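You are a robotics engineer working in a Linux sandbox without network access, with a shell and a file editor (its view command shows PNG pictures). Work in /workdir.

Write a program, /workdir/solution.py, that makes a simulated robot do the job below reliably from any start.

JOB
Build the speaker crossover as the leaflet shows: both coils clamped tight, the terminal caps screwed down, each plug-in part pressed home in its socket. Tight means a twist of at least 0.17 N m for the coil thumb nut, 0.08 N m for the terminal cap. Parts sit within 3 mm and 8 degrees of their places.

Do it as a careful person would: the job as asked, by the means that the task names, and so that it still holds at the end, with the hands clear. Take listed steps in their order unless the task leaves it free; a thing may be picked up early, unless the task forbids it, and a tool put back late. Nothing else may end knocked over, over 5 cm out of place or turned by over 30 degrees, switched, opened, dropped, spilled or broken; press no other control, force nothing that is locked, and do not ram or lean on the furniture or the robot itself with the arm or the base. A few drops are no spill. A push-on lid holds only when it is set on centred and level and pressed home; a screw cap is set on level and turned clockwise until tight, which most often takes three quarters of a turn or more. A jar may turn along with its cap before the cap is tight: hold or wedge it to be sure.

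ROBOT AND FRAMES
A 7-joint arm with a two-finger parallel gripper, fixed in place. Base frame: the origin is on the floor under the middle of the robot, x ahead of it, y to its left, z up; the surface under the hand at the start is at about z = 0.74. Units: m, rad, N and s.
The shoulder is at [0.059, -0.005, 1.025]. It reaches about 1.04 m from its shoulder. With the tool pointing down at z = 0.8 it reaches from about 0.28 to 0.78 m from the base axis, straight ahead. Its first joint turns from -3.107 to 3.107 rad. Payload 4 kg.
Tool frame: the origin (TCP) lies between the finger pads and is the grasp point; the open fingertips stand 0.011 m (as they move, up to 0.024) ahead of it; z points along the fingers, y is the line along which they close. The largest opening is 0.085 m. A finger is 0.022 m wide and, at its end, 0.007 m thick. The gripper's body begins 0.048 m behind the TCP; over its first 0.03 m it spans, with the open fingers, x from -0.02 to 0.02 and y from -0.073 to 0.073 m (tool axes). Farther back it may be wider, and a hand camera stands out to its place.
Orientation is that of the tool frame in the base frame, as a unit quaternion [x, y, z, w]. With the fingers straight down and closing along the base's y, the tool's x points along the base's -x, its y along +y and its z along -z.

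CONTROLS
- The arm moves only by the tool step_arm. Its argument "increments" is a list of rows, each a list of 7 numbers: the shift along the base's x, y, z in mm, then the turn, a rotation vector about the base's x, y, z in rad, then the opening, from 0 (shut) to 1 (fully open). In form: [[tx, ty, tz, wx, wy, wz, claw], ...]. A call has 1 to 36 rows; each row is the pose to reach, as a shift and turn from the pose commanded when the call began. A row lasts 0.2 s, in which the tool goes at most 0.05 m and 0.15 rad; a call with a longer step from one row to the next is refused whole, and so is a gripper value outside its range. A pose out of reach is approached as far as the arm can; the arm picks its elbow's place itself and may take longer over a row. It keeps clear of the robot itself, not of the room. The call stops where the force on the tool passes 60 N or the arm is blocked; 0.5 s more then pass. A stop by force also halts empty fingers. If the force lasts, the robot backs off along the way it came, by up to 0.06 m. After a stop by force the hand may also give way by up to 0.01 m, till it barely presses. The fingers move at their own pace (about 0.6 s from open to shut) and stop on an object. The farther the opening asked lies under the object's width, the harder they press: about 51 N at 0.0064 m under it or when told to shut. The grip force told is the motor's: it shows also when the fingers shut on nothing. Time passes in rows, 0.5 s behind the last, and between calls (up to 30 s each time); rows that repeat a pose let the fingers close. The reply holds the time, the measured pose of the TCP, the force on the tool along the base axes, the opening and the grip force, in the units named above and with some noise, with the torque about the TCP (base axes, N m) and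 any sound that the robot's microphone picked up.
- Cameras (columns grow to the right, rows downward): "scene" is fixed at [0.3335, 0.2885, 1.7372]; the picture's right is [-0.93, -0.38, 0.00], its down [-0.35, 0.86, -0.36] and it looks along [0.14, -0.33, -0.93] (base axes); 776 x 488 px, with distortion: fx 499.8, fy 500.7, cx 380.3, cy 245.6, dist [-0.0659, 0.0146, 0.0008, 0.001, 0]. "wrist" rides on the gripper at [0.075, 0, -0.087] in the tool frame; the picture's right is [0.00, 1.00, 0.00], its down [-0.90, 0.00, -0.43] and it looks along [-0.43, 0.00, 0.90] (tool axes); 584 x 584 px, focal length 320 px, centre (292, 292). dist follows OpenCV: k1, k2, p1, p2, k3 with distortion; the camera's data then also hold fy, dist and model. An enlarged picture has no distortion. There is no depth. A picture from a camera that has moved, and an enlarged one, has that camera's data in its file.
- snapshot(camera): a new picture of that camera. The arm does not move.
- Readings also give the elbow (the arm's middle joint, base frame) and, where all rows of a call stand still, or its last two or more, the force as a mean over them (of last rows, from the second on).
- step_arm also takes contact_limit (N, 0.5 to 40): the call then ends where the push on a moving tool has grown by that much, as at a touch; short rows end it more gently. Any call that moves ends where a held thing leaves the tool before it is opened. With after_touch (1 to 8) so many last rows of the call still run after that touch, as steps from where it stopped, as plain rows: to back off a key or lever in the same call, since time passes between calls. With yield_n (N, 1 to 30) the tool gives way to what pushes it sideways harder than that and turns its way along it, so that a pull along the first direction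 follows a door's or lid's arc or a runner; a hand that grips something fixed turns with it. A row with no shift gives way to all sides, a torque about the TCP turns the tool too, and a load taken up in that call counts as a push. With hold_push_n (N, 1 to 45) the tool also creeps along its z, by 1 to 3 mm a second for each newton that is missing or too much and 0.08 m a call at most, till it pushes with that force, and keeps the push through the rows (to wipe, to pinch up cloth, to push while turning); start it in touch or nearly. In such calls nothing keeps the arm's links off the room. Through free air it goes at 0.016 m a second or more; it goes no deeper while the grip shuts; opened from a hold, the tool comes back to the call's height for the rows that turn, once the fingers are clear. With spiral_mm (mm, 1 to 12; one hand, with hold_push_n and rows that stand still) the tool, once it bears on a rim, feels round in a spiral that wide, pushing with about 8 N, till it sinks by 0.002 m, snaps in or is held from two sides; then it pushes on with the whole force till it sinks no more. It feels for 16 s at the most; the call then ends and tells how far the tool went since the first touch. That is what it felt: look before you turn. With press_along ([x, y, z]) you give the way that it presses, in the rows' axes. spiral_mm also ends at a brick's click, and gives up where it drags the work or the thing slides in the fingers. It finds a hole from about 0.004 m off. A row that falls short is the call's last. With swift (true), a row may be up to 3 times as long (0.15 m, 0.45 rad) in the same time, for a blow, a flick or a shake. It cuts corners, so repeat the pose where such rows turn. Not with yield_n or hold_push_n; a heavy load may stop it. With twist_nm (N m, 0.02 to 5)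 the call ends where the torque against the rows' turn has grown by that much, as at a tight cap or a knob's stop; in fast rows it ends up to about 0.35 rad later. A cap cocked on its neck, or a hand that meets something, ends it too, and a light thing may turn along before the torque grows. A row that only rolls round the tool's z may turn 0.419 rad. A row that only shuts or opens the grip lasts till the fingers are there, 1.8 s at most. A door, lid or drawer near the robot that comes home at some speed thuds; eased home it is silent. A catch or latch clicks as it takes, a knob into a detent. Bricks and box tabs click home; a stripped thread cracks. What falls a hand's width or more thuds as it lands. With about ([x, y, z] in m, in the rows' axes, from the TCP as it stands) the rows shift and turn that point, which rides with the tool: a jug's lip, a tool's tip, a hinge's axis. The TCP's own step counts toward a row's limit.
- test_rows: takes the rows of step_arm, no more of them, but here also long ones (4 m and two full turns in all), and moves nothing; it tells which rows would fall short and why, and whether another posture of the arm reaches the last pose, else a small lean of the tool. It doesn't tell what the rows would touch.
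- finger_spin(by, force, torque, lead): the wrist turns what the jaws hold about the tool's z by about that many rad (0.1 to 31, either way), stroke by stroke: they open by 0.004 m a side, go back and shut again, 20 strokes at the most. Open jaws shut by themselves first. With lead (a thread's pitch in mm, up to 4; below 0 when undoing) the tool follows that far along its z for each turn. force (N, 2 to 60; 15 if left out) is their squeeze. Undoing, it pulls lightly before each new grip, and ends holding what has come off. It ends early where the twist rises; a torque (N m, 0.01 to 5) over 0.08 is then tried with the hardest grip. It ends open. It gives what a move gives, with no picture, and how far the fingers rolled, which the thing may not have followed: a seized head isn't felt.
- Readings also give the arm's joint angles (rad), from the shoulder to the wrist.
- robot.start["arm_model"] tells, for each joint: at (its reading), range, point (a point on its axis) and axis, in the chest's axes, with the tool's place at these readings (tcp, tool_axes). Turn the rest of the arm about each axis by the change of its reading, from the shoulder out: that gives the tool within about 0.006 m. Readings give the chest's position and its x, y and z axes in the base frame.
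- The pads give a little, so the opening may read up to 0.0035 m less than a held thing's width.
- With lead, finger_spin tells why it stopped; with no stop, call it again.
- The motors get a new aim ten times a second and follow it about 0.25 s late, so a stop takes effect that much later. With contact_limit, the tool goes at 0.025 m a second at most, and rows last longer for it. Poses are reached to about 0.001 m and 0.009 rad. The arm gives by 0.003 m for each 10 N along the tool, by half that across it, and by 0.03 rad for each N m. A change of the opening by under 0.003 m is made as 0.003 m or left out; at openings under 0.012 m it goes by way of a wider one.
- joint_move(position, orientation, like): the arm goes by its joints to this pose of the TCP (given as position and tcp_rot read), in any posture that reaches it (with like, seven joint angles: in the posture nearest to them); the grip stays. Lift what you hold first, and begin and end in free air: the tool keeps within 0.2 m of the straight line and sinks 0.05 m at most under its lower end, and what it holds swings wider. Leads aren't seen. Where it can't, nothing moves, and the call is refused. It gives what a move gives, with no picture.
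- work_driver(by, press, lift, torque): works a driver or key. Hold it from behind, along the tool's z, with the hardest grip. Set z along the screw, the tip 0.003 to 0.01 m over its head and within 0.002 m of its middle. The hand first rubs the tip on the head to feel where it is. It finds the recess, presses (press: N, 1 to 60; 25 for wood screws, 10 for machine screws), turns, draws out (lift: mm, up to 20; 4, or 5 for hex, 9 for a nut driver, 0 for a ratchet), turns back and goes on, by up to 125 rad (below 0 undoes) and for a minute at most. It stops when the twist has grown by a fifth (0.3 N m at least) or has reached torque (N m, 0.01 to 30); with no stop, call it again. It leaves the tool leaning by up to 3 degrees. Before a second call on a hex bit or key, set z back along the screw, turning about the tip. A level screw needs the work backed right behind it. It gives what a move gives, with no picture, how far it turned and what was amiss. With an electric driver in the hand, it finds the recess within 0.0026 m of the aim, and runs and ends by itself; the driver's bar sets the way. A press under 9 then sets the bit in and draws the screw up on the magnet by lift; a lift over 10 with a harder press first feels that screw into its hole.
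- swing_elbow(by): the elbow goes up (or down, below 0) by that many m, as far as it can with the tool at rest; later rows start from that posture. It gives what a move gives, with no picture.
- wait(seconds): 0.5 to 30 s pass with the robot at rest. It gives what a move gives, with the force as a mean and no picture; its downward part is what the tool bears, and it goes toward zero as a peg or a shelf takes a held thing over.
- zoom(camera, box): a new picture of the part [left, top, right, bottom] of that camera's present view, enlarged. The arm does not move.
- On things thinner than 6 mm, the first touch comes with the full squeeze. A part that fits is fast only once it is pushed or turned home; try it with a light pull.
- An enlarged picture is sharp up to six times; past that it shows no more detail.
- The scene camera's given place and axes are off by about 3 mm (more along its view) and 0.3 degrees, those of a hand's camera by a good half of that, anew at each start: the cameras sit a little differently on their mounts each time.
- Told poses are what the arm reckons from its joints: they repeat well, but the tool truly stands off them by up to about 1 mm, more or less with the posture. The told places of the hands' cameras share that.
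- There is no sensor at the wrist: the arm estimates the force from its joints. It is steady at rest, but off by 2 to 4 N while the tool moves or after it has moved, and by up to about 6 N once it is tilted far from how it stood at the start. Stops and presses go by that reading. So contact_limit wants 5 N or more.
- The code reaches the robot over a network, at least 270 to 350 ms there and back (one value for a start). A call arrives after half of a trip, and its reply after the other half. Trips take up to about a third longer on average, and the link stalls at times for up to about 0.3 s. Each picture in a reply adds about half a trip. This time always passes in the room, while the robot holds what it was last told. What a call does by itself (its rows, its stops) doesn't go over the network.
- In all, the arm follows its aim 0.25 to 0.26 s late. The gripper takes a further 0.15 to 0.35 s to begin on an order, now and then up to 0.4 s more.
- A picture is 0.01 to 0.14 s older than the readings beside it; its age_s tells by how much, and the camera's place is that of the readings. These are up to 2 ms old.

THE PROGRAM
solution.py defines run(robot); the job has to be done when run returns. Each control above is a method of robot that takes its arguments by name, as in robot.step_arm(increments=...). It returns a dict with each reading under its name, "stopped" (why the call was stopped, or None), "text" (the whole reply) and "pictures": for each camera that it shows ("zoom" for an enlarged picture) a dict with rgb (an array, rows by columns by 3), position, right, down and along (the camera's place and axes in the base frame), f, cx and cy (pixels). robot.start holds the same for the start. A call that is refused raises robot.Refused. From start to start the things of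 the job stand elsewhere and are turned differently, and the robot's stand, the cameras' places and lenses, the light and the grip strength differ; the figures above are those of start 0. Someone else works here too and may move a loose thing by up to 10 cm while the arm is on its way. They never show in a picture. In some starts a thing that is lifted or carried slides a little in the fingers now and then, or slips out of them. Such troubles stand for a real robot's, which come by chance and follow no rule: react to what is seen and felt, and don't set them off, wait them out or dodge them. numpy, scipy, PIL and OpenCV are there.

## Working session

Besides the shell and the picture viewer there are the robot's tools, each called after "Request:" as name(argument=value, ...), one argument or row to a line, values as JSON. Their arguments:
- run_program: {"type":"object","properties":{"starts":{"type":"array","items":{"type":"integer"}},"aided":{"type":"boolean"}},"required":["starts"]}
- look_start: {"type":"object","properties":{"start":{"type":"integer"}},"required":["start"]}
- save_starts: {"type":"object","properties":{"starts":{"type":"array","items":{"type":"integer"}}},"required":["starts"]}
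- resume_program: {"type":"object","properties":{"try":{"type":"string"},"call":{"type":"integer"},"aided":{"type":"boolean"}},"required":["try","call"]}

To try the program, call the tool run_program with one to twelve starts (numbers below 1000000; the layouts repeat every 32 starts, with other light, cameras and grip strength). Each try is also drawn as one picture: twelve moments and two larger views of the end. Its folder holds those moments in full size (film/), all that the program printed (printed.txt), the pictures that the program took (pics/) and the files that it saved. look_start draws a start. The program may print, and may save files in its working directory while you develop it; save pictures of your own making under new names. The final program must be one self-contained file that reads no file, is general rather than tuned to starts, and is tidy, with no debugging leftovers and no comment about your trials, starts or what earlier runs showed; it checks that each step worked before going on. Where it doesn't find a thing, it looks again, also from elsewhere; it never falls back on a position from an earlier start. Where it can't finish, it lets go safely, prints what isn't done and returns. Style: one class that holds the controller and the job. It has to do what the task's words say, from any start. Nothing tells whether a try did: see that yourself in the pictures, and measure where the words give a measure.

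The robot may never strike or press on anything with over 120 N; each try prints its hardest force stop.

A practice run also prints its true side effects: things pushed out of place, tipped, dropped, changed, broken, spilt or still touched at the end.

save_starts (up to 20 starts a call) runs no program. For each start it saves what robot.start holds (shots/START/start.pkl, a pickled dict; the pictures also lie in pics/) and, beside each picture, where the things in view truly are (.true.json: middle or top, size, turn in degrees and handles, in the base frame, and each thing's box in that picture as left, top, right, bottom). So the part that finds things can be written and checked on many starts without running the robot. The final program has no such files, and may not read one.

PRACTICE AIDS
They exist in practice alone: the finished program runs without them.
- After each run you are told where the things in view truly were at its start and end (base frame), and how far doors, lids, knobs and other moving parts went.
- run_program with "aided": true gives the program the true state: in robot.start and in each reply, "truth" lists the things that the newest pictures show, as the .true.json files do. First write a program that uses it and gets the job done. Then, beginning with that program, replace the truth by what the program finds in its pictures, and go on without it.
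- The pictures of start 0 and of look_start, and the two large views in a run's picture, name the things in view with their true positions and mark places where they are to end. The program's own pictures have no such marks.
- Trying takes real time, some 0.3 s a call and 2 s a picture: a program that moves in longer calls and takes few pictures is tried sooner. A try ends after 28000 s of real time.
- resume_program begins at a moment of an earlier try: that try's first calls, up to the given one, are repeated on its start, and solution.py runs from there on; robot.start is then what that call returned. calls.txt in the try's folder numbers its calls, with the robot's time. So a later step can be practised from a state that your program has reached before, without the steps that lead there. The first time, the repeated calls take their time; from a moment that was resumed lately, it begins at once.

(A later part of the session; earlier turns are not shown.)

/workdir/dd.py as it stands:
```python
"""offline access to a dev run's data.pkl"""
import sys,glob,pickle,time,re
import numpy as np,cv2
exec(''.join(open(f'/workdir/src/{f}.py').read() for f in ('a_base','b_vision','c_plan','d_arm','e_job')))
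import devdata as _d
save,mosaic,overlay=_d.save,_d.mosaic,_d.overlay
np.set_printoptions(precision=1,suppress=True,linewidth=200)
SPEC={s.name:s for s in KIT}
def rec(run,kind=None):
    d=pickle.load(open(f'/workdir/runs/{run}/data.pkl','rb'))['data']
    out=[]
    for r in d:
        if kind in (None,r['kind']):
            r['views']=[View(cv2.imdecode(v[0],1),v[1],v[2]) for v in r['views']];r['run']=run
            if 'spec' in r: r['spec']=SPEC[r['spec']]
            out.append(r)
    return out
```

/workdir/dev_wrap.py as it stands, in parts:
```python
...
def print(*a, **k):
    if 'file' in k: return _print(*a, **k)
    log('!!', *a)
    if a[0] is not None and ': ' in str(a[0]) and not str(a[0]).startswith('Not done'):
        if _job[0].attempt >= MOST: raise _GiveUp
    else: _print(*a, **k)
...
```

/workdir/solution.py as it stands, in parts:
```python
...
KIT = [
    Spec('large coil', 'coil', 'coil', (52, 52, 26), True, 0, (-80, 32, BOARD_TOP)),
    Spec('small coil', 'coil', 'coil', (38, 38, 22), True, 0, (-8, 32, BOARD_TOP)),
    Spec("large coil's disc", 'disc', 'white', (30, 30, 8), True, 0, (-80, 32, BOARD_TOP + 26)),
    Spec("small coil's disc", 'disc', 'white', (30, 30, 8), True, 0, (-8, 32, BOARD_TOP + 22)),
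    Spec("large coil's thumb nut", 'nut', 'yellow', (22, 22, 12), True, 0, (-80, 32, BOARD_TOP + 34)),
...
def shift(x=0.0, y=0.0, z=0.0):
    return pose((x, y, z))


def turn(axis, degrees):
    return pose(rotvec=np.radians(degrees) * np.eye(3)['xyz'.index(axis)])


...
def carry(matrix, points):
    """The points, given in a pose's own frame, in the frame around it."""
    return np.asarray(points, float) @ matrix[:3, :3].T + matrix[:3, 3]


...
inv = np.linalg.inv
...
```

Request:
run_program(
  starts=[22,23,24,25,26,27,28,29,30,31],
)

```text
start 22: the program ran to its end; ended at 2016 s after 789 calls; force stops 0; side effects: none; picture: runs/044_start22/film.png
truly, at the start (base frame, m): large copper coil middle [0.779, 0.451, 0.762], turned -49.0 degrees; coil clamp disc middle [0.572, 0.527, 0.753], turned -67.0 degrees; small copper coil middle [0.677, 0.328, 0.76], turned -162.0 degrees; coil clamp disc middle [0.495, 0.445, 0.753], turned -117.0 degrees; coil thumb nut middle [0.608, 0.384, 0.755], turned -168.0 degrees; coil thumb nut middle [0.685, 0.51, 0.755], turned -42.0 degrees; terminal cap middle [0.458, -0.007, 0.758], turned -109.0 degrees; terminal cap middle [0.558, 0.016, 0.758], turned 83.0 degrees; bass capacitor middle [0.735, -0.07, 0.761], turned 10.0 degrees; midrange capacitor middle [0.682, -0.132, 0.758], turned -22.0 degrees; film capacitor middle [0.721, -0.137, 0.756], turned -103.0 degrees; cement resistor middle [0.536, 0.284, 0.754], turned 4.0 degrees; cement resistor middle [0.463, 0.057, 0.754], turned 166.0 degrees; speaker relay middle [0.616, -0.058, 0.757], turned 52.0 degrees; speaker fuse middle [0.569, 0.218, 0.754], turned -107.0 degrees; grey job board middle [0.616, 0.171, 0.749], turned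 -97.0 degrees
truly, at the end (base frame, m): large copper coil middle [0.713, 0.24, 0.774], turned -74.0 degrees; coil clamp disc middle [0.705, 0.169, 0.787], turned -103.0 degrees; small copper coil middle [0.705, 0.169, 0.772], turned -171.0 degrees; coil clamp disc middle [0.713, 0.24, 0.791], turned -130.0 degrees; coil thumb nut middle [0.704, 0.169, 0.797], turned 152.0 degrees; coil thumb nut middle [0.713, 0.24, 0.801], turned -80.0 degrees; terminal cap middle [0.707, 0.108, 0.778], turned -95.0 degrees; terminal cap middle [0.702, 0.062, 0.778], turned 99.0 degrees; bass capacitor middle [0.642, 0.257, 0.786], turned 83.0 degrees; midrange capacitor middle [0.637, 0.213, 0.781], turned -97.0 degrees; film capacitor middle [0.632, 0.167, 0.779], turned 83.0 degrees; cement resistor middle [0.65, 0.119, 0.778], turned 83.0 degrees; cement resistor middle [0.612, 0.123, 0.778], turned 83.0 degrees; speaker relay middle [0.645, 0.075, 0.779], turned 83.0 degrees; speaker fuse middle [0.607, 0.08, 0.777], turned 83.0 degrees; crossover board middle [0.672, 0.165, 0.777], turned -97.0 degrees
The crossover is built.

start 23: the program ran to its end; ended at 1971 s after 748 calls; force stops 0; side effects: none; picture: runs/044_start23/film.png
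truly, at the start (base frame, m): large copper coil middle [0.508, 0.522, 0.762], turned -99.0 degrees; coil clamp disc middle [0.29, 0.455, 0.753], turned 78.0 degrees; small copper coil middle [0.609, 0.302, 0.755], turned 176.0 degrees; coil clamp disc middle [0.322, 0.281, 0.753], turned -21.0 degrees; coil thumb nut middle [0.274, 0.599, 0.751], turned 15.0 degrees; coil thumb nut middle [0.361, 0.413, 0.755], turned 16.0 degrees; terminal cap middle [0.213, 0.462, 0.758], turned 21.0 degrees; terminal cap middle [0.351, 0.103, 0.758], turned 66.0 degrees; bass capacitor middle [0.602, 0.137, 0.761], turned 22.0 degrees; midrange capacitor middle [0.625, 0.03, 0.758], turned 43.0 degrees; film capacitor middle [0.516, 0.043, 0.758], turned -64.0 degrees; cement resistor middle [0.332, 0.039, 0.754], turned 149.0 degrees; cement resistor middle [0.378, -0.083, 0.754], turned 1.0 degrees; speaker relay middle [0.338, 0.156, 0.755], turned -147.0 degrees; speaker fuse middle [0.318, 0.098, 0.754], turned -85.0 degrees; grey job board middle [0.423, 0.263, 0.749], turned -76.0 degrees
truly, at the end (base frame, m): large copper coil middle [0.489, 0.362, 0.774], turned -114.0 degrees; coil clamp disc middle [0.489, 0.362, 0.791], turned 49.0 degrees; small copper coil middle [0.506, 0.292, 0.772], turned 179.0 degrees; coil clamp disc middle [0.506, 0.291, 0.787], turned -21.0 degrees; coil thumb nut middle [0.506, 0.292, 0.797], turned -96.0 degrees; coil thumb nut middle [0.489, 0.362, 0.801], turned -7.0 degrees; terminal cap middle [0.53, 0.236, 0.778], turned -13.0 degrees; terminal cap middle [0.541, 0.191, 0.778], turned 77.0 degrees; bass capacitor middle [0.417, 0.352, 0.786], turned 104.0 degrees; midrange capacitor middle [0.428, 0.31, 0.781], turned 104.0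 degrees; film capacitor middle [0.439, 0.265, 0.778], turned -76.0 degrees; cement resistor middle [0.473, 0.226, 0.778], turned -76.0 degrees; cement resistor middle [0.436, 0.217, 0.778], turned -76.0 degrees; speaker relay middle [0.484, 0.183, 0.779], turned 104.0 degrees; speaker fuse middle [0.447, 0.174, 0.777], turned -76.0 degrees; crossover board middle [0.477, 0.276, 0.777], turned -76.0 degrees
The crossover is built.

start 24: the program ran to its end; ended at 2068 s after 810 calls; force stops 0; side effects: none; picture: runs/044_start24/film.png
truly, at the start (base frame, m): large copper coil middle [0.596, -0.132, 0.759], turned -120.0 degrees; coil clamp disc middle [0.258, -0.229, 0.753], turned 6.0 degrees; small copper coil middle [0.524, -0.208, 0.76], turned 65.0 degrees; coil clamp disc middle [0.493, -0.06, 0.751], turned 43.0 degrees; coil thumb nut middle [0.219, -0.278, 0.755], turned -135.0 degrees; coil thumb nut middle [0.256, -0.111, 0.755], turned 23.0 degrees; terminal cap middle [0.214, -0.412, 0.758], turned -150.0 degrees; terminal cap middle [0.374, -0.223, 0.758], turned 97.0 degrees; bass capacitor middle [0.474, -0.691, 0.761], turned 31.0 degrees; midrange capacitor middle [0.531, -0.493, 0.751], turned -48.0 degrees; film capacitor middle [0.44, -0.589, 0.756], turned 103.0 degrees; cement resistor middle [0.283, -0.459, 0.754], turned -108.0 degrees; cement resistor middle [0.266, -0.634, 0.754], turned -25.0 degrees; speaker relay middle [0.291, -0.546, 0.758], turned -136.0 degrees; speaker fuse middle [0.168, -0.444, 0.748], turned -111.0 degrees; crossover board middle [0.415, -0.406, 0.777], turned -101.0 degrees
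truly, at the end (base frame, m): large copper coil middle [0.46, -0.334, 0.774], turned -150.0 degrees; coil clamp disc middle [0.447, -0.405, 0.787], turned 19.0 degrees; small copper coil middle [0.448, -0.405, 0.772], turned 50.0 degrees; coil clamp disc middle [0.46, -0.334, 0.791], turned 5.0 degrees; coil thumb nut middle [0.461, -0.334, 0.801], turned -120.0 degrees; coil thumb nut middle [0.448, -0.404, 0.797], turned 3.0 degrees; terminal cap middle [0.447, -0.465, 0.778], turned -140.0 degrees; terminal cap middle [0.438, -0.51, 0.778], turned 99.0 degrees; bass capacitor middle [0.392, -0.313, 0.786], turned -101.0 degrees; midrange capacitor middle [0.384, -0.356, 0.781], turned 79.0 degrees; film capacitor middle [0.375, -0.401, 0.778], turned -101.0 degrees; cement resistor middle [0.39, -0.451, 0.778], turned 79.0 degrees; cement resistor middle [0.353, -0.444, 0.778], turned 79.0 degrees; speaker relay middle [0.382, -0.494, 0.778], turned 79.0 degrees; speaker fuse middle [0.345, -0.487, 0.777], turned 79.0 degrees; crossover board middle [0.415, -0.406, 0.777], turned -101.0 degrees
midrange capacitor: it slipped out of the fingers
The crossover is built.

start 25: the program ran to its end; ended at 2076 s after 820 calls; force stops 0; side effects: none; picture: runs/044_start25/film.png
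truly, at the start (base frame, m): large copper coil middle [0.412, 0.512, 0.762], turned 85.0 degrees; coil clamp disc middle [0.26, 0.455, 0.753], turned -20.0 degrees; small copper coil middle [0.547, 0.484, 0.76], turned -2.0 degrees; coil clamp disc middle [0.28, 0.314, 0.753], turned -47.0 degrees; coil thumb nut middle [0.35, 0.28, 0.755], turned -76.0 degrees; coil thumb nut middle [0.493, 0.608, 0.755], turned -40.0 degrees; terminal cap middle [0.275, 0.549, 0.758], turned -84.0 degrees; terminal cap middle [0.356, 0.112, 0.758], turned 17.0 degrees; bass capacitor middle [0.607, 0.125, 0.761], turned 83.0 degrees; midrange capacitor middle [0.623, 0.178, 0.758], turned 8.0 degrees; film capacitor middle [0.631, 0.015, 0.756], turned 144.0 degrees; cement resistor middle [0.404, -0.103, 0.754], turned 149.0 degrees; cement resistor middle [0.339, 0.013, 0.754], turned -142.0 degrees; speaker relay middle [0.641, -0.07, 0.746], turned 166.0 degrees; speaker fuse middle [0.337, -0.072, 0.754], turned 72.0 degrees; green signal lead middle [0.677, -0.148, 0.742]
truly, at the end (base frame, m): large copper coil middle [0.494, 0.36, 0.774], turned 58.0 degrees; coil clamp disc middle [0.512, 0.291, 0.787], turned -41.0 degrees; small copper coil middle [0.511, 0.29, 0.772], turned -21.0 degrees; coil clamp disc middle [0.494, 0.36, 0.791], turned -68.0 degrees; coil thumb nut middle [0.494, 0.36, 0.801], turned -77.0 degrees; coil thumb nut middle [0.511, 0.291, 0.797], turned 136.0 degrees; terminal cap middle [0.536, 0.235, 0.778], turned -134.0 degrees; terminal cap middle [0.547, 0.19, 0.778], turned 28.0 degrees; bass capacitor middle [0.422, 0.351, 0.786], turned 104.0 degrees; midrange capacitor middle [0.433, 0.308, 0.781], turned 104.0 degrees; film capacitor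 middle [0.444, 0.264, 0.778], turned -76.0 degrees; cement resistor middle [0.479, 0.225, 0.778], turned -76.0 degrees; cement resistor middle [0.442, 0.216, 0.778], turned -76.0 degrees; speaker relay middle [0.489, 0.182, 0.778], turned -76.0 degrees; speaker fuse middle [0.453, 0.173, 0.777], turned -76.0 degrees; crossover board middle [0.482, 0.275, 0.777], turned -76.0 degrees
large coil's thumb nut: stopped in row 5: the held thing left the tool; the commanded pose is now the measured one
film capacitor: stopped in row 6: the held thing left the tool; the commanded pose is now the measured one
The crossover is built.

start 26: the program ran to its end; ended at 2040 s after 800 calls; force stops 0; side effects: none; picture: runs/044_start26/film.png
truly, at the start (base frame, m): large copper coil middle [0.538, 0.442, 0.762], turned -84.0 degrees; coil clamp disc middle [0.401, 0.392, 0.753], turned -83.0 degrees; small copper coil middle [0.624, 0.339, 0.76], turned 177.0 degrees; coil clamp disc middle [0.322, 0.332, 0.753], turned -77.0 degrees; coil thumb nut middle [0.297, 0.455, 0.755], turned -121.0 degrees; coil thumb nut middle [0.455, 0.307, 0.755], turned -36.0 degrees; terminal cap middle [0.424, 0.136, 0.758], turned 24.0 degrees; terminal cap middle [0.27, 0.379, 0.749], turned 9.0 degrees; bass capacitor middle [0.646, -0.145, 0.761], turned 23.0 degrees; midrange capacitor middle [0.622, -0.023, 0.758], turned -3.0 degrees; film capacitor middle [0.648, -0.07, 0.756], turned -136.0 degrees; cement resistor middle [0.548, -0.178, 0.754], turned 139.0 degrees; cement resistor middle [0.533, -0.05, 0.754], turned 106.0 degrees; speaker relay middle [0.342, -0.015, 0.755], turned 75.0 degrees; speaker fuse middle [0.374, -0.113, 0.754],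 turned -166.0 degrees; grey job board middle [0.482, 0.144, 0.749], turned -84.0 degrees
truly, at the end (base frame, m): large copper coil middle [0.559, 0.233, 0.774], turned -100.0 degrees; coil clamp disc middle [0.559, 0.233, 0.791], turned -92.0 degrees; small copper coil middle [0.567, 0.162, 0.772], turned 154.0 degrees; coil clamp disc middle [0.567, 0.161, 0.787], turned -106.0 degrees; coil thumb nut middle [0.559, 0.233, 0.801], turned -172.0 degrees; coil thumb nut middle [0.568, 0.162, 0.797], turned -67.0 degrees; terminal cap middle [0.584, 0.103, 0.778], turned 23.0 degrees; terminal cap middle [0.589, 0.057, 0.778], turned -39.0 degrees; bass capacitor middle [0.487, 0.233, 0.786], turned -84.0 degrees; midrange capacitor middle [0.492, 0.189, 0.781], turned -84.0 degrees; film capacitor middle [0.497, 0.144, 0.778], turned -84.0 degrees; cement resistor middle [0.526, 0.101, 0.778], turned -84.0 degrees; cement resistor middle [0.488, 0.097, 0.778], turned -84.0 degrees; speaker relay middle [0.531, 0.057, 0.778], turned -84.0 degrees; speaker fuse middle [0.493, 0.053, 0.777], turned -84.0 degrees; crossover board middle [0.537, 0.15, 0.777], turned -84.0 degrees
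large coil's thumb nut: it slipped out of the fingers
film capacitor: it does not go on
The crossover is built.

start 27: the program ran to its end; ended at 1909 s after 701 calls; force stops 0; side effects: none; picture: runs/044_start27/film.png
truly, at the start (base frame, m): large copper coil middle [0.639, 0.407, 0.762], turned 45.0 degrees; coil clamp disc middle [0.567, 0.512, 0.744], turned 45.0 degrees; small copper coil middle [0.689, 0.286, 0.751], turned 152.0 degrees; coil clamp disc middle [0.385, 0.347, 0.753], turned -139.0 degrees; coil thumb nut middle [0.449, 0.51, 0.746], turned -155.0 degrees; coil thumb nut middle [0.407, 0.152, 0.755], turned 89.0 degrees; terminal cap middle [0.306, 0.389, 0.749], turned 50.0 degrees; terminal cap middle [0.334, 0.058, 0.758], turned 175.0 degrees; bass capacitor middle [0.632, -0.065, 0.761], turned 39.0 degrees; midrange capacitor middle [0.647, -0.137, 0.758], turned 25.0 degrees; film capacitor middle [0.661, 0.015, 0.756], turned -84.0 degrees; cement resistor middle [0.606, -0.179, 0.754], turned -124.0 degrees; cement resistor middle [0.397, 0.048, 0.754], turned 150.0 degrees; speaker relay middle [0.358, -0.175, 0.755], turned -155.0 degrees; speaker fuse middle [0.497, 0.005, 0.756], turned -1.0 degrees; grey job board middle [0.497, 0.142, 0.749], turned -90.0 degrees
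truly, at the end (base frame, m): large copper coil middle [0.585, 0.222, 0.774], turned 30.0 degrees; coil clamp disc middle [0.585, 0.15, 0.787], turned 9.0 degrees; small copper coil middle [0.585, 0.15, 0.772], turned 149.0 degrees; coil clamp disc middle [0.585, 0.222, 0.791], turned -178.0 degrees; coil thumb nut middle [0.586, 0.222, 0.801], turned -179.0 degrees; coil thumb nut middle [0.585, 0.15, 0.797], turned 71.0 degrees; terminal cap middle [0.595, 0.09, 0.778], turned 15.0 degrees; terminal cap middle [0.594, 0.044, 0.778], turned -178.0 degrees; bass capacitor middle [0.514, 0.231, 0.786], turned -90.0 degrees; midrange capacitor middle [0.513, 0.187, 0.781], turned 90.0 degrees; film capacitor middle [0.513, 0.141, 0.778], turned -90.0 degrees; cement resistor middle [0.537, 0.094, 0.778], turned -90.0 degrees; cement resistor middle [0.499, 0.095, 0.778], turned -90.0 degrees; speaker relay middle [0.536, 0.05, 0.779], turned -90.0 degrees; speaker fuse middle [0.498, 0.051, 0.777], turned 90.0 degrees; crossover board middle [0.553, 0.142, 0.777], turned -90.0 degrees
The crossover is built.

start 28: the program ran to its end; ended at 1944 s after 767 calls; force stops 0; side effects: none; picture: runs/044_start28/film.png
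truly, at the start (base frame, m): large copper coil middle [0.701, 0.395, 0.758], turned -157.0 degrees; coil clamp disc middle [0.4, 0.425, 0.753], turned -93.0 degrees; small copper coil middle [0.655, 0.477, 0.76], turned -120.0 degrees; coil clamp disc middle [0.415, 0.531, 0.753], turned -21.0 degrees; coil thumb nut middle [0.298, 0.436, 0.746], turned -30.0 degrees; coil thumb nut middle [0.641, 0.61, 0.746], turned -87.0 degrees; terminal cap middle [0.408, 0.267, 0.758], turned -11.0 degrees; terminal cap middle [0.515, -0.11, 0.758], turned 70.0 degrees; bass capacitor middle [0.624, 0.039, 0.762], turned 165.0 degrees; midrange capacitor middle [0.745, 0.066, 0.758], turned 83.0 degrees; film capacitor middle [0.717, 0.105, 0.756], turned 124.0 degrees; cement resistor middle [0.383, 0.212, 0.754], turned -18.0 degrees; cement resistor middle [0.429, -0.069, 0.75], turned 42.0 degrees; speaker relay middle [0.537, 0.035, 0.755], turned 14.0 degrees; speaker fuse middle [0.504, 0.154, 0.754], turned -1.0 degrees; grey job board middle [0.542, 0.255, 0.749], turned -76.0 degrees
truly, at the end (base frame, m): large copper coil middle [0.608, 0.354, 0.774], turned -149.0 degrees; coil clamp disc middle [0.625, 0.284, 0.787], turned -109.0 degrees; small copper coil middle [0.626, 0.284, 0.772], turned -152.0 degrees; coil clamp disc middle [0.608, 0.355, 0.791], turned -57.0 degrees; coil thumb nut middle [0.625, 0.284, 0.797], turned -81.0 degrees; coil thumb nut middle [0.608, 0.354, 0.801], turned -123.0 degrees; terminal cap middle [0.649, 0.228, 0.778], turned -30.0 degrees; terminal cap middle [0.66, 0.184, 0.778], turned 108.0 degrees; bass capacitor middle [0.536, 0.345, 0.786], turned -76.0 degrees; midrange capacitor middle [0.547, 0.302, 0.781],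 turned -76.0 degrees; film capacitor middle [0.557, 0.257, 0.778], turned 104.0 degrees; cement resistor middle [0.592, 0.219, 0.778], turned 104.0 degrees; cement resistor middle [0.555, 0.209, 0.778], turned 104.0 degrees; speaker relay middle [0.602, 0.176, 0.779], turned 104.0 degrees; speaker fuse middle [0.565, 0.167, 0.777], turned 104.0 degrees; crossover board middle [0.596, 0.269, 0.777], turned -76.0 degrees
The crossover is built.

start 29: the program ran to its end; ended at 2437 s after 996 calls; force stops 0; side effects: none; picture: runs/044_start29/film.png
truly, at the start (base frame, m): large copper coil middle [0.549, 0.489, 0.762], turned 108.0 degrees; coil clamp disc middle [0.32, 0.457, 0.753], turned -76.0 degrees; small copper coil middle [0.62, 0.505, 0.76], turned 120.0 degrees; coil clamp disc middle [0.536, 0.613, 0.744], turned -110.0 degrees; coil thumb nut middle [0.334, 0.539, 0.755], turned 57.0 degrees; coil thumb nut middle [0.487, 0.143, 0.755], turned 170.0 degrees; terminal cap middle [0.412, 0.356, 0.758], turned 78.0 degrees; terminal cap middle [0.557, -0.118, 0.758], turned -46.0 degrees; bass capacitor middle [0.602, 0.073, 0.761], turned 50.0 degrees; midrange capacitor middle [0.694, -0.032, 0.758], turned -5.0 degrees; film capacitor middle [0.703, 0.093, 0.756], turned 143.0 degrees; cement resistor middle [0.41, 0.095, 0.754], turned 8.0 degrees; cement resistor middle [0.448, -0.051, 0.754], turned 57.0 degrees; speaker relay middle [0.761, -0.049, 0.755], turned 38.0 degrees; speaker fuse middle [0.461, 0.068, 0.754], turned 142.0 degrees; grey job board middle [0.524, 0.23, 0.749], turned -76.0 degrees
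truly, at the end (base frame, m): large copper coil middle [0.59, 0.329, 0.774], turned 102.0 degrees; coil clamp disc middle [0.589, 0.329, 0.791], turned -101.0 degrees; small copper coil middle [0.607, 0.258, 0.772], turned 108.0 degrees; coil clamp disc middle [0.607, 0.258, 0.787], turned -134.0 degrees; coil thumb nut middle [0.59, 0.329, 0.801], turned 23.0 degrees; coil thumb nut middle [0.607, 0.259, 0.797], turned 161.0 degrees; terminal cap middle [0.631, 0.203, 0.778], turned 46.0 degrees; terminal cap middle [0.642, 0.158, 0.778], turned -14.0 degrees; bass capacitor middle [0.518, 0.319, 0.786], turned -76.0 degrees; midrange capacitor middle [0.529, 0.276, 0.781], turned -76.0 degrees; film capacitor middle [0.539, 0.232, 0.778], turned -76.0 degrees; cement resistor middle [0.574, 0.193, 0.778], turned 104.0 degrees; cement resistor middle [0.537, 0.184, 0.778], turned 104.0 degrees; speaker relay middle [0.584, 0.15, 0.779], turned 104.0 degrees; speaker fuse middle [0.548, 0.141, 0.777], turned 104.0 degrees; crossover board middle [0.578, 0.243, 0.777], turned -76.0 degrees
fuse: it does not go on
fuse: out of reach
midrange capacitor: the fingers met something
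The crossover is built.

start 30: the program ran to its end; ended at 1970 s after 748 calls; force stops 0; side effects: none; picture: runs/044_start30/film.png
truly, at the start (base frame, m): large copper coil middle [0.727, 0.426, 0.762], turned -152.0 degrees; coil clamp disc middle [0.414, 0.348, 0.753], turned 79.0 degrees; small copper coil middle [0.723, 0.336, 0.76], turned -84.0 degrees; coil clamp disc middle [0.482, 0.077, 0.753], turned 9.0 degrees; coil thumb nut middle [0.379, 0.152, 0.748], turned -178.0 degrees; coil thumb nut middle [0.443, 0.18, 0.755], turned -176.0 degrees; terminal cap middle [0.382, 0.402, 0.749], turned -95.0 degrees; terminal cap middle [0.502, 0.314, 0.758], turned 44.0 degrees; bass capacitor middle [0.767, 0.036, 0.752], turned 171.0 degrees; midrange capacitor middle [0.707, -0.074, 0.758], turned 29.0 degrees; film capacitor middle [0.698, -0.129, 0.756], turned -35.0 degrees; cement resistor middle [0.491, -0.073, 0.754], turned 86.0 degrees; cement resistor middle [0.574, -0.234, 0.745], turned -167.0 degrees; speaker relay middle [0.459, -0.209, 0.751], turned 133.0 degrees; speaker fuse middle [0.632, -0.225, 0.749], turned -131.0 degrees; grey job board middle [0.559, 0.149, 0.749], turned -93.0 degrees
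truly, at the end (base frame, m): large copper coil middle [0.652, 0.224, 0.774], turned -169.0 degrees; coil clamp disc middle [0.652, 0.225, 0.791], turned 58.0 degrees; small copper coil middle [0.647, 0.153, 0.772], turned -70.0 degrees; coil clamp disc middle [0.647, 0.153, 0.787], turned 3.0 degrees; coil thumb nut middle [0.651, 0.225, 0.801], turned 134.0 degrees; coil thumb nut middle [0.647, 0.153, 0.797], turned 157.0 degrees; terminal cap middle [0.654, 0.092, 0.778], turned 103.0 degrees; terminal cap middle [0.651, 0.046, 0.778], turned 29.0 degrees; bass capacitor middle [0.58, 0.237, 0.786], turned 87.0 degrees; midrange capacitor middle [0.577, 0.193, 0.781], turned -93.0 degrees; film capacitor middle [0.575, 0.147, 0.778], turned 87.0 degrees; cement resistor middle [0.596, 0.1, 0.778], turned 87.0 degrees; cement resistor middle [0.558, 0.102, 0.778], turned 87.0 degrees; speaker relay middle [0.594, 0.056, 0.779], turned 87.0 degrees; speaker fuse middle [0.556, 0.058, 0.777], turned 87.0 degrees; crossover board middle [0.615, 0.146, 0.777], turned -93.0 degrees
The crossover is built.

start 31: the program ran to its end; ended at 2147 s after 829 calls; force stops 0; side effects: none; picture: runs/044_start31/film.png
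truly, at the start (base frame, m): large copper coil middle [0.654, 0.54, 0.762], turned -155.0 degrees; coil clamp disc middle [0.333, 0.245, 0.752], turned -95.0 degrees; small copper coil middle [0.565, 0.434, 0.76], turned -142.0 degrees; coil clamp disc middle [0.375, 0.548, 0.753], turned 48.0 degrees; coil thumb nut middle [0.378, 0.463, 0.755], turned 0.0 degrees; coil thumb nut middle [0.571, 0.565, 0.755], turned 148.0 degrees; terminal cap middle [0.435, 0.508, 0.758], turned -35.0 degrees; terminal cap middle [0.365, 0.343, 0.758], turned -153.0 degrees; bass capacitor middle [0.729, 0.181, 0.753], turned -152.0 degrees; midrange capacitor middle [0.699, 0.083, 0.749], turned -36.0 degrees; film capacitor middle [0.651, -0.002, 0.756], turned 24.0 degrees; cement resistor middle [0.431, -0.116, 0.752], turned -2.0 degrees; cement resistor middle [0.446, 0.259, 0.754], turned -46.0 degrees; speaker relay middle [0.542, 0.063, 0.755], turned -89.0 degrees; speaker fuse middle [0.393, 0.206, 0.754], turned 154.0 degrees; grey job board middle [0.506, 0.245, 0.749], turned -87.0 degrees
truly, at the end (base frame, m): large copper coil middle [0.59, 0.33, 0.774], turned -155.0 degrees; coil clamp disc middle [0.593, 0.258, 0.787], turned -146.0 degrees; small copper coil middle [0.593, 0.257, 0.772], turned -166.0 degrees; coil clamp disc middle [0.59, 0.329, 0.791], turned 16.0 degrees; coil thumb nut middle [0.593, 0.258, 0.797], turned -41.0 degrees; coil thumb nut middle [0.59, 0.33, 0.801], turned 117.0 degrees; terminal cap middle [0.606, 0.198, 0.778], turned -71.0 degrees; terminal cap middle [0.608, 0.152, 0.778], turned -176.0 degrees; bass capacitor middle [0.517, 0.334, 0.786], turned -87.0 degrees; midrange capacitor middle [0.52, 0.29, 0.781],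 turned -87.0 degrees; film capacitor middle [0.522, 0.244, 0.779], turned 93.0 degrees; cement resistor middle [0.548, 0.2, 0.778], turned 93.0 degrees; cement resistor middle [0.51, 0.198, 0.778], turned -87.0 degrees; speaker relay middle [0.55, 0.155, 0.778], turned -87.0 degrees; speaker fuse middle [0.512, 0.154, 0.777], turned -87.0 degrees; crossover board middle [0.562, 0.248, 0.777], turned -87.0 degrees
The crossover is built.
```

```bash
cd /workdir && cat > /tmp/chk.py <<'EOF'
import sys; sys.path.insert(0,'/workdir')
from dd import *
# start: board x y yaw | coilL discL coilS discS nutL nutS cap cap bass mid film res res relay fuse (mm)
T={22:"672 165 -97|713 240 713 240 705 169 705 169 713 240 704 169 707 108 702 62 642 257 637 213 632 167 650 119 612 123 645 75 607 80",
23:"477 276 -76|489 362 489 362 506 292 506 291 489 362 506 292 530 236 541 191 417 352 428 310 439 265 473 226 436 217 484 183 447 174",
24:"415 -406 -101|460 -334 460 -334 448 -405 447 -405 461 -334 448 -404 447 -465 438 -510 392 -313 384 -356 375 -401 390 -451 353 -444 382 -494 345 -487",
25:"482 275 -76|494 360 494 360 511 290 512 291 494 360 511 291 536 235 547 190 422 351 433 308 444 264 479 225 442 216 489 182 453 173",
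26:"537 150 -84|559 233 559 233 567 162 567 161 559 233 568 162 584 103 589 57 487 233 492 189 497 144 526 101 488 97 531 57 493 53",
27:"553 142 -90|585 222 585 222 585 150 585 150 586 222 585 150 595 90 594 44 514 231 513 187 513 141 537 94 499 95 536 50 498 51",
28:"596 269 -76|608 354 608 355 626 284 625 284 608 354 625 284 649 228 660 184 536 345 547 302 557 257 592 219 555 209 602 176 565 167",
29:"578 243 -76|590 329 589 329 607 258 607 258 590 329 607 259 631 203 642 158 518 319 529 276 539 232 574 193 537 184 584 150 548 141",
30:"615 146 -93|652 224 652 225 647 153 647 153 651 225 647 153 654 92 651 46 580 237 577 193 575 147 596 100 558 102 594 56 556 58",
31:"562 248 -87|590 330 590 329 593 257 593 258 590 330 593 258 606 198 608 152 517 334 520 290 522 244 548 200 510 198 550 155 512 154"}
want=np.array([KIT[i].place[:2] for i in (0,2,1,3,4,5,6,7,14,13,12,8,9,10,11)])
ims=[]
for s,t in T.items():
    b,p=[np.array(x.split(),float) for x in t.split('|')]; p=np.c_[p.reshape(-1,2),np.zeros(15)]
    q=carry(inv(shift(*b[:2])@turn('z',b[2])),p)[:,:2]; print(s,'worst offset mm %.1f'%np.linalg.norm(q-want,axis=1).max())
    ims.append(cv2.imread(f'runs/044_start{s}/film.png')[600:1000,760:1160])
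ims+=[0*ims[0]]*2
cv2.imwrite('/tmp/ends.png',np.vstack([np.hstack(ims[i:i+4]) for i in (0,4,8)]))
EOF
python3 /tmp/chk.py; md5sum solution.py runs/044_start22/solution.py; grep -n "#" solution.py | grep -v -- '----' | cut -c1-170; grep -n "^class \|^import\|^from" solution.py
```

```text
22 worst offset mm 1.1
23 worst offset mm 1.1
24 worst offset mm 1.7
25 worst offset mm 1.2
26 worst offset mm 1.5
27 worst offset mm 1.4
28 worst offset mm 1.0
29 worst offset mm 0.9
30 worst offset mm 1.2
31 worst offset mm 1.1
2148ed4ee95b22fae7d952aa521851ef  solution.py
2148ed4ee95b22fae7d952aa521851ef  runs/044_start22/solution.py
20:TABLE = (-900, 900, -900, 900)  # left, right, front, back
24:SEARCH_AREAS = [(-470, 470, -275, 330), (-670, 670, -275, 460)]  # round the mat, and farther afield
27:FUSE_LIP = (0.6, 3.0)  # how far it stands out, and its height
28:NUT_COLLAR = (6.5, 3.0)  # its radius and height, under the knurled head
31:TORQUES = {'nut': 0.27, 'cap': 0.17}  # N m: what counts as tight, plus a margin for the reading's error
32:MOST_PUSH = 47.0  # N
33:SUNK, PROUD = -4.5, 1.3  # between these, a part's top is felt at its right height
34:SQUEEZE = 12.0  # how far under a part's width the fingers are told to shut
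35:RELEASE = 4.0  # how far over it they open between mounted parts
37:# Ranges of (red, blue, brightness) tones against the grey mat, and how softly each range ends.
54:# kind: coil, disc, nut, cap or plug. size: of the body, as it stands in its place. place: of its foot's middle.
75:WHITENESS = 0.12  # the brightness that parts the two
153:# A box by its half sizes, its upright edges rounded: a cylinder when the rounding is its radius.
228:# matrix: takes points to pixels. eye: the camera's place.
349:# A part's own frame lies in the middle of its body, z up as it is to stand, its pins along x.
799:MOST_LEAN = 61  # degrees from straight down
801:# Rough bounds of the cloth to the left of the mat, and of the leads and the amplifier to its right.
885:# tools: poses of the tool in the part's frame, all turned alike; costs: how slight or lopsided each hold is.
887:# direct: whether the part can be mounted from this grip. Other grips serve to set it down in a better way.
982:        self.lag = np.eye(4)  # the commanded pose in the frame of the measured one
988:        self.loose = {}  # the poses of the parts that lie about, by spec
990:        self.carried = None  # the spec of the part last taken up
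991:        self.held = None  # its pose in the tool frame, while it is held
993:        self.attempt = 0  # at the present part
994:        self.misses = 0  # at its place
995:        self.snapped = False  # whether it was heard to snap home
996:        self.doubted = []  # (spec, point) where a closer look showed no such part
997:        self.barred = []  # tool poses that did not work out
1088:        # A lean to one side decides which way round the wrist swings where it is stretched out.
1299:                point = np.minimum(point, (np.inf, np.inf, SOCKET_TOP))  # rather a socket than a dark part on one
1499:            seat = shift(y=1.5) @ seat  # they passed the socket's front edge, so they stand nearer than reckoned
1516:                # The picture tells nothing along its line of sight, so after a miss the aim goes nearer or farther.
6:from collections import namedtuple
7:from contextlib import suppress
8:from functools import cache, lru_cache, reduce
9:from itertools import product
11:import cv2
12:import numpy as np
13:from scipy.optimize import least_squares, linear_sum_assignment
14:from scipy.spatial.transform import Rotation
971:class Trouble(Exception):
975:class Crossover:
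```

View /tmp/ends.png

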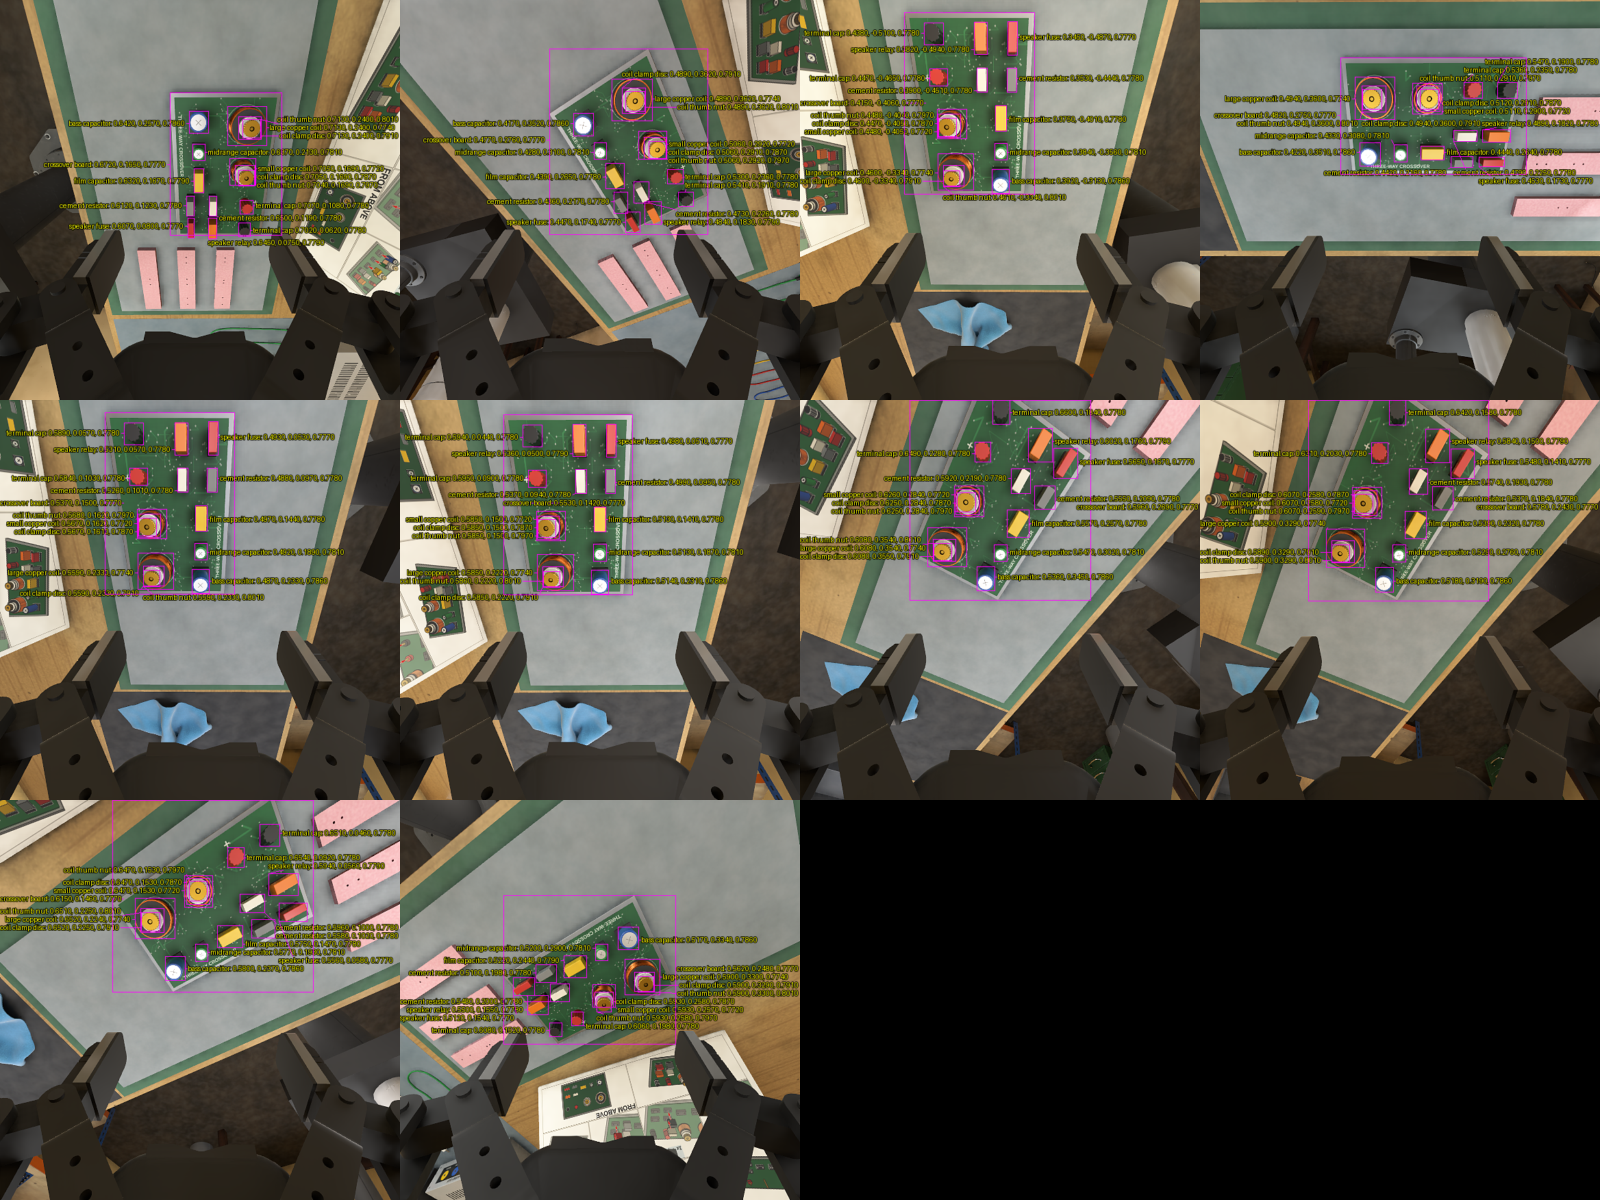

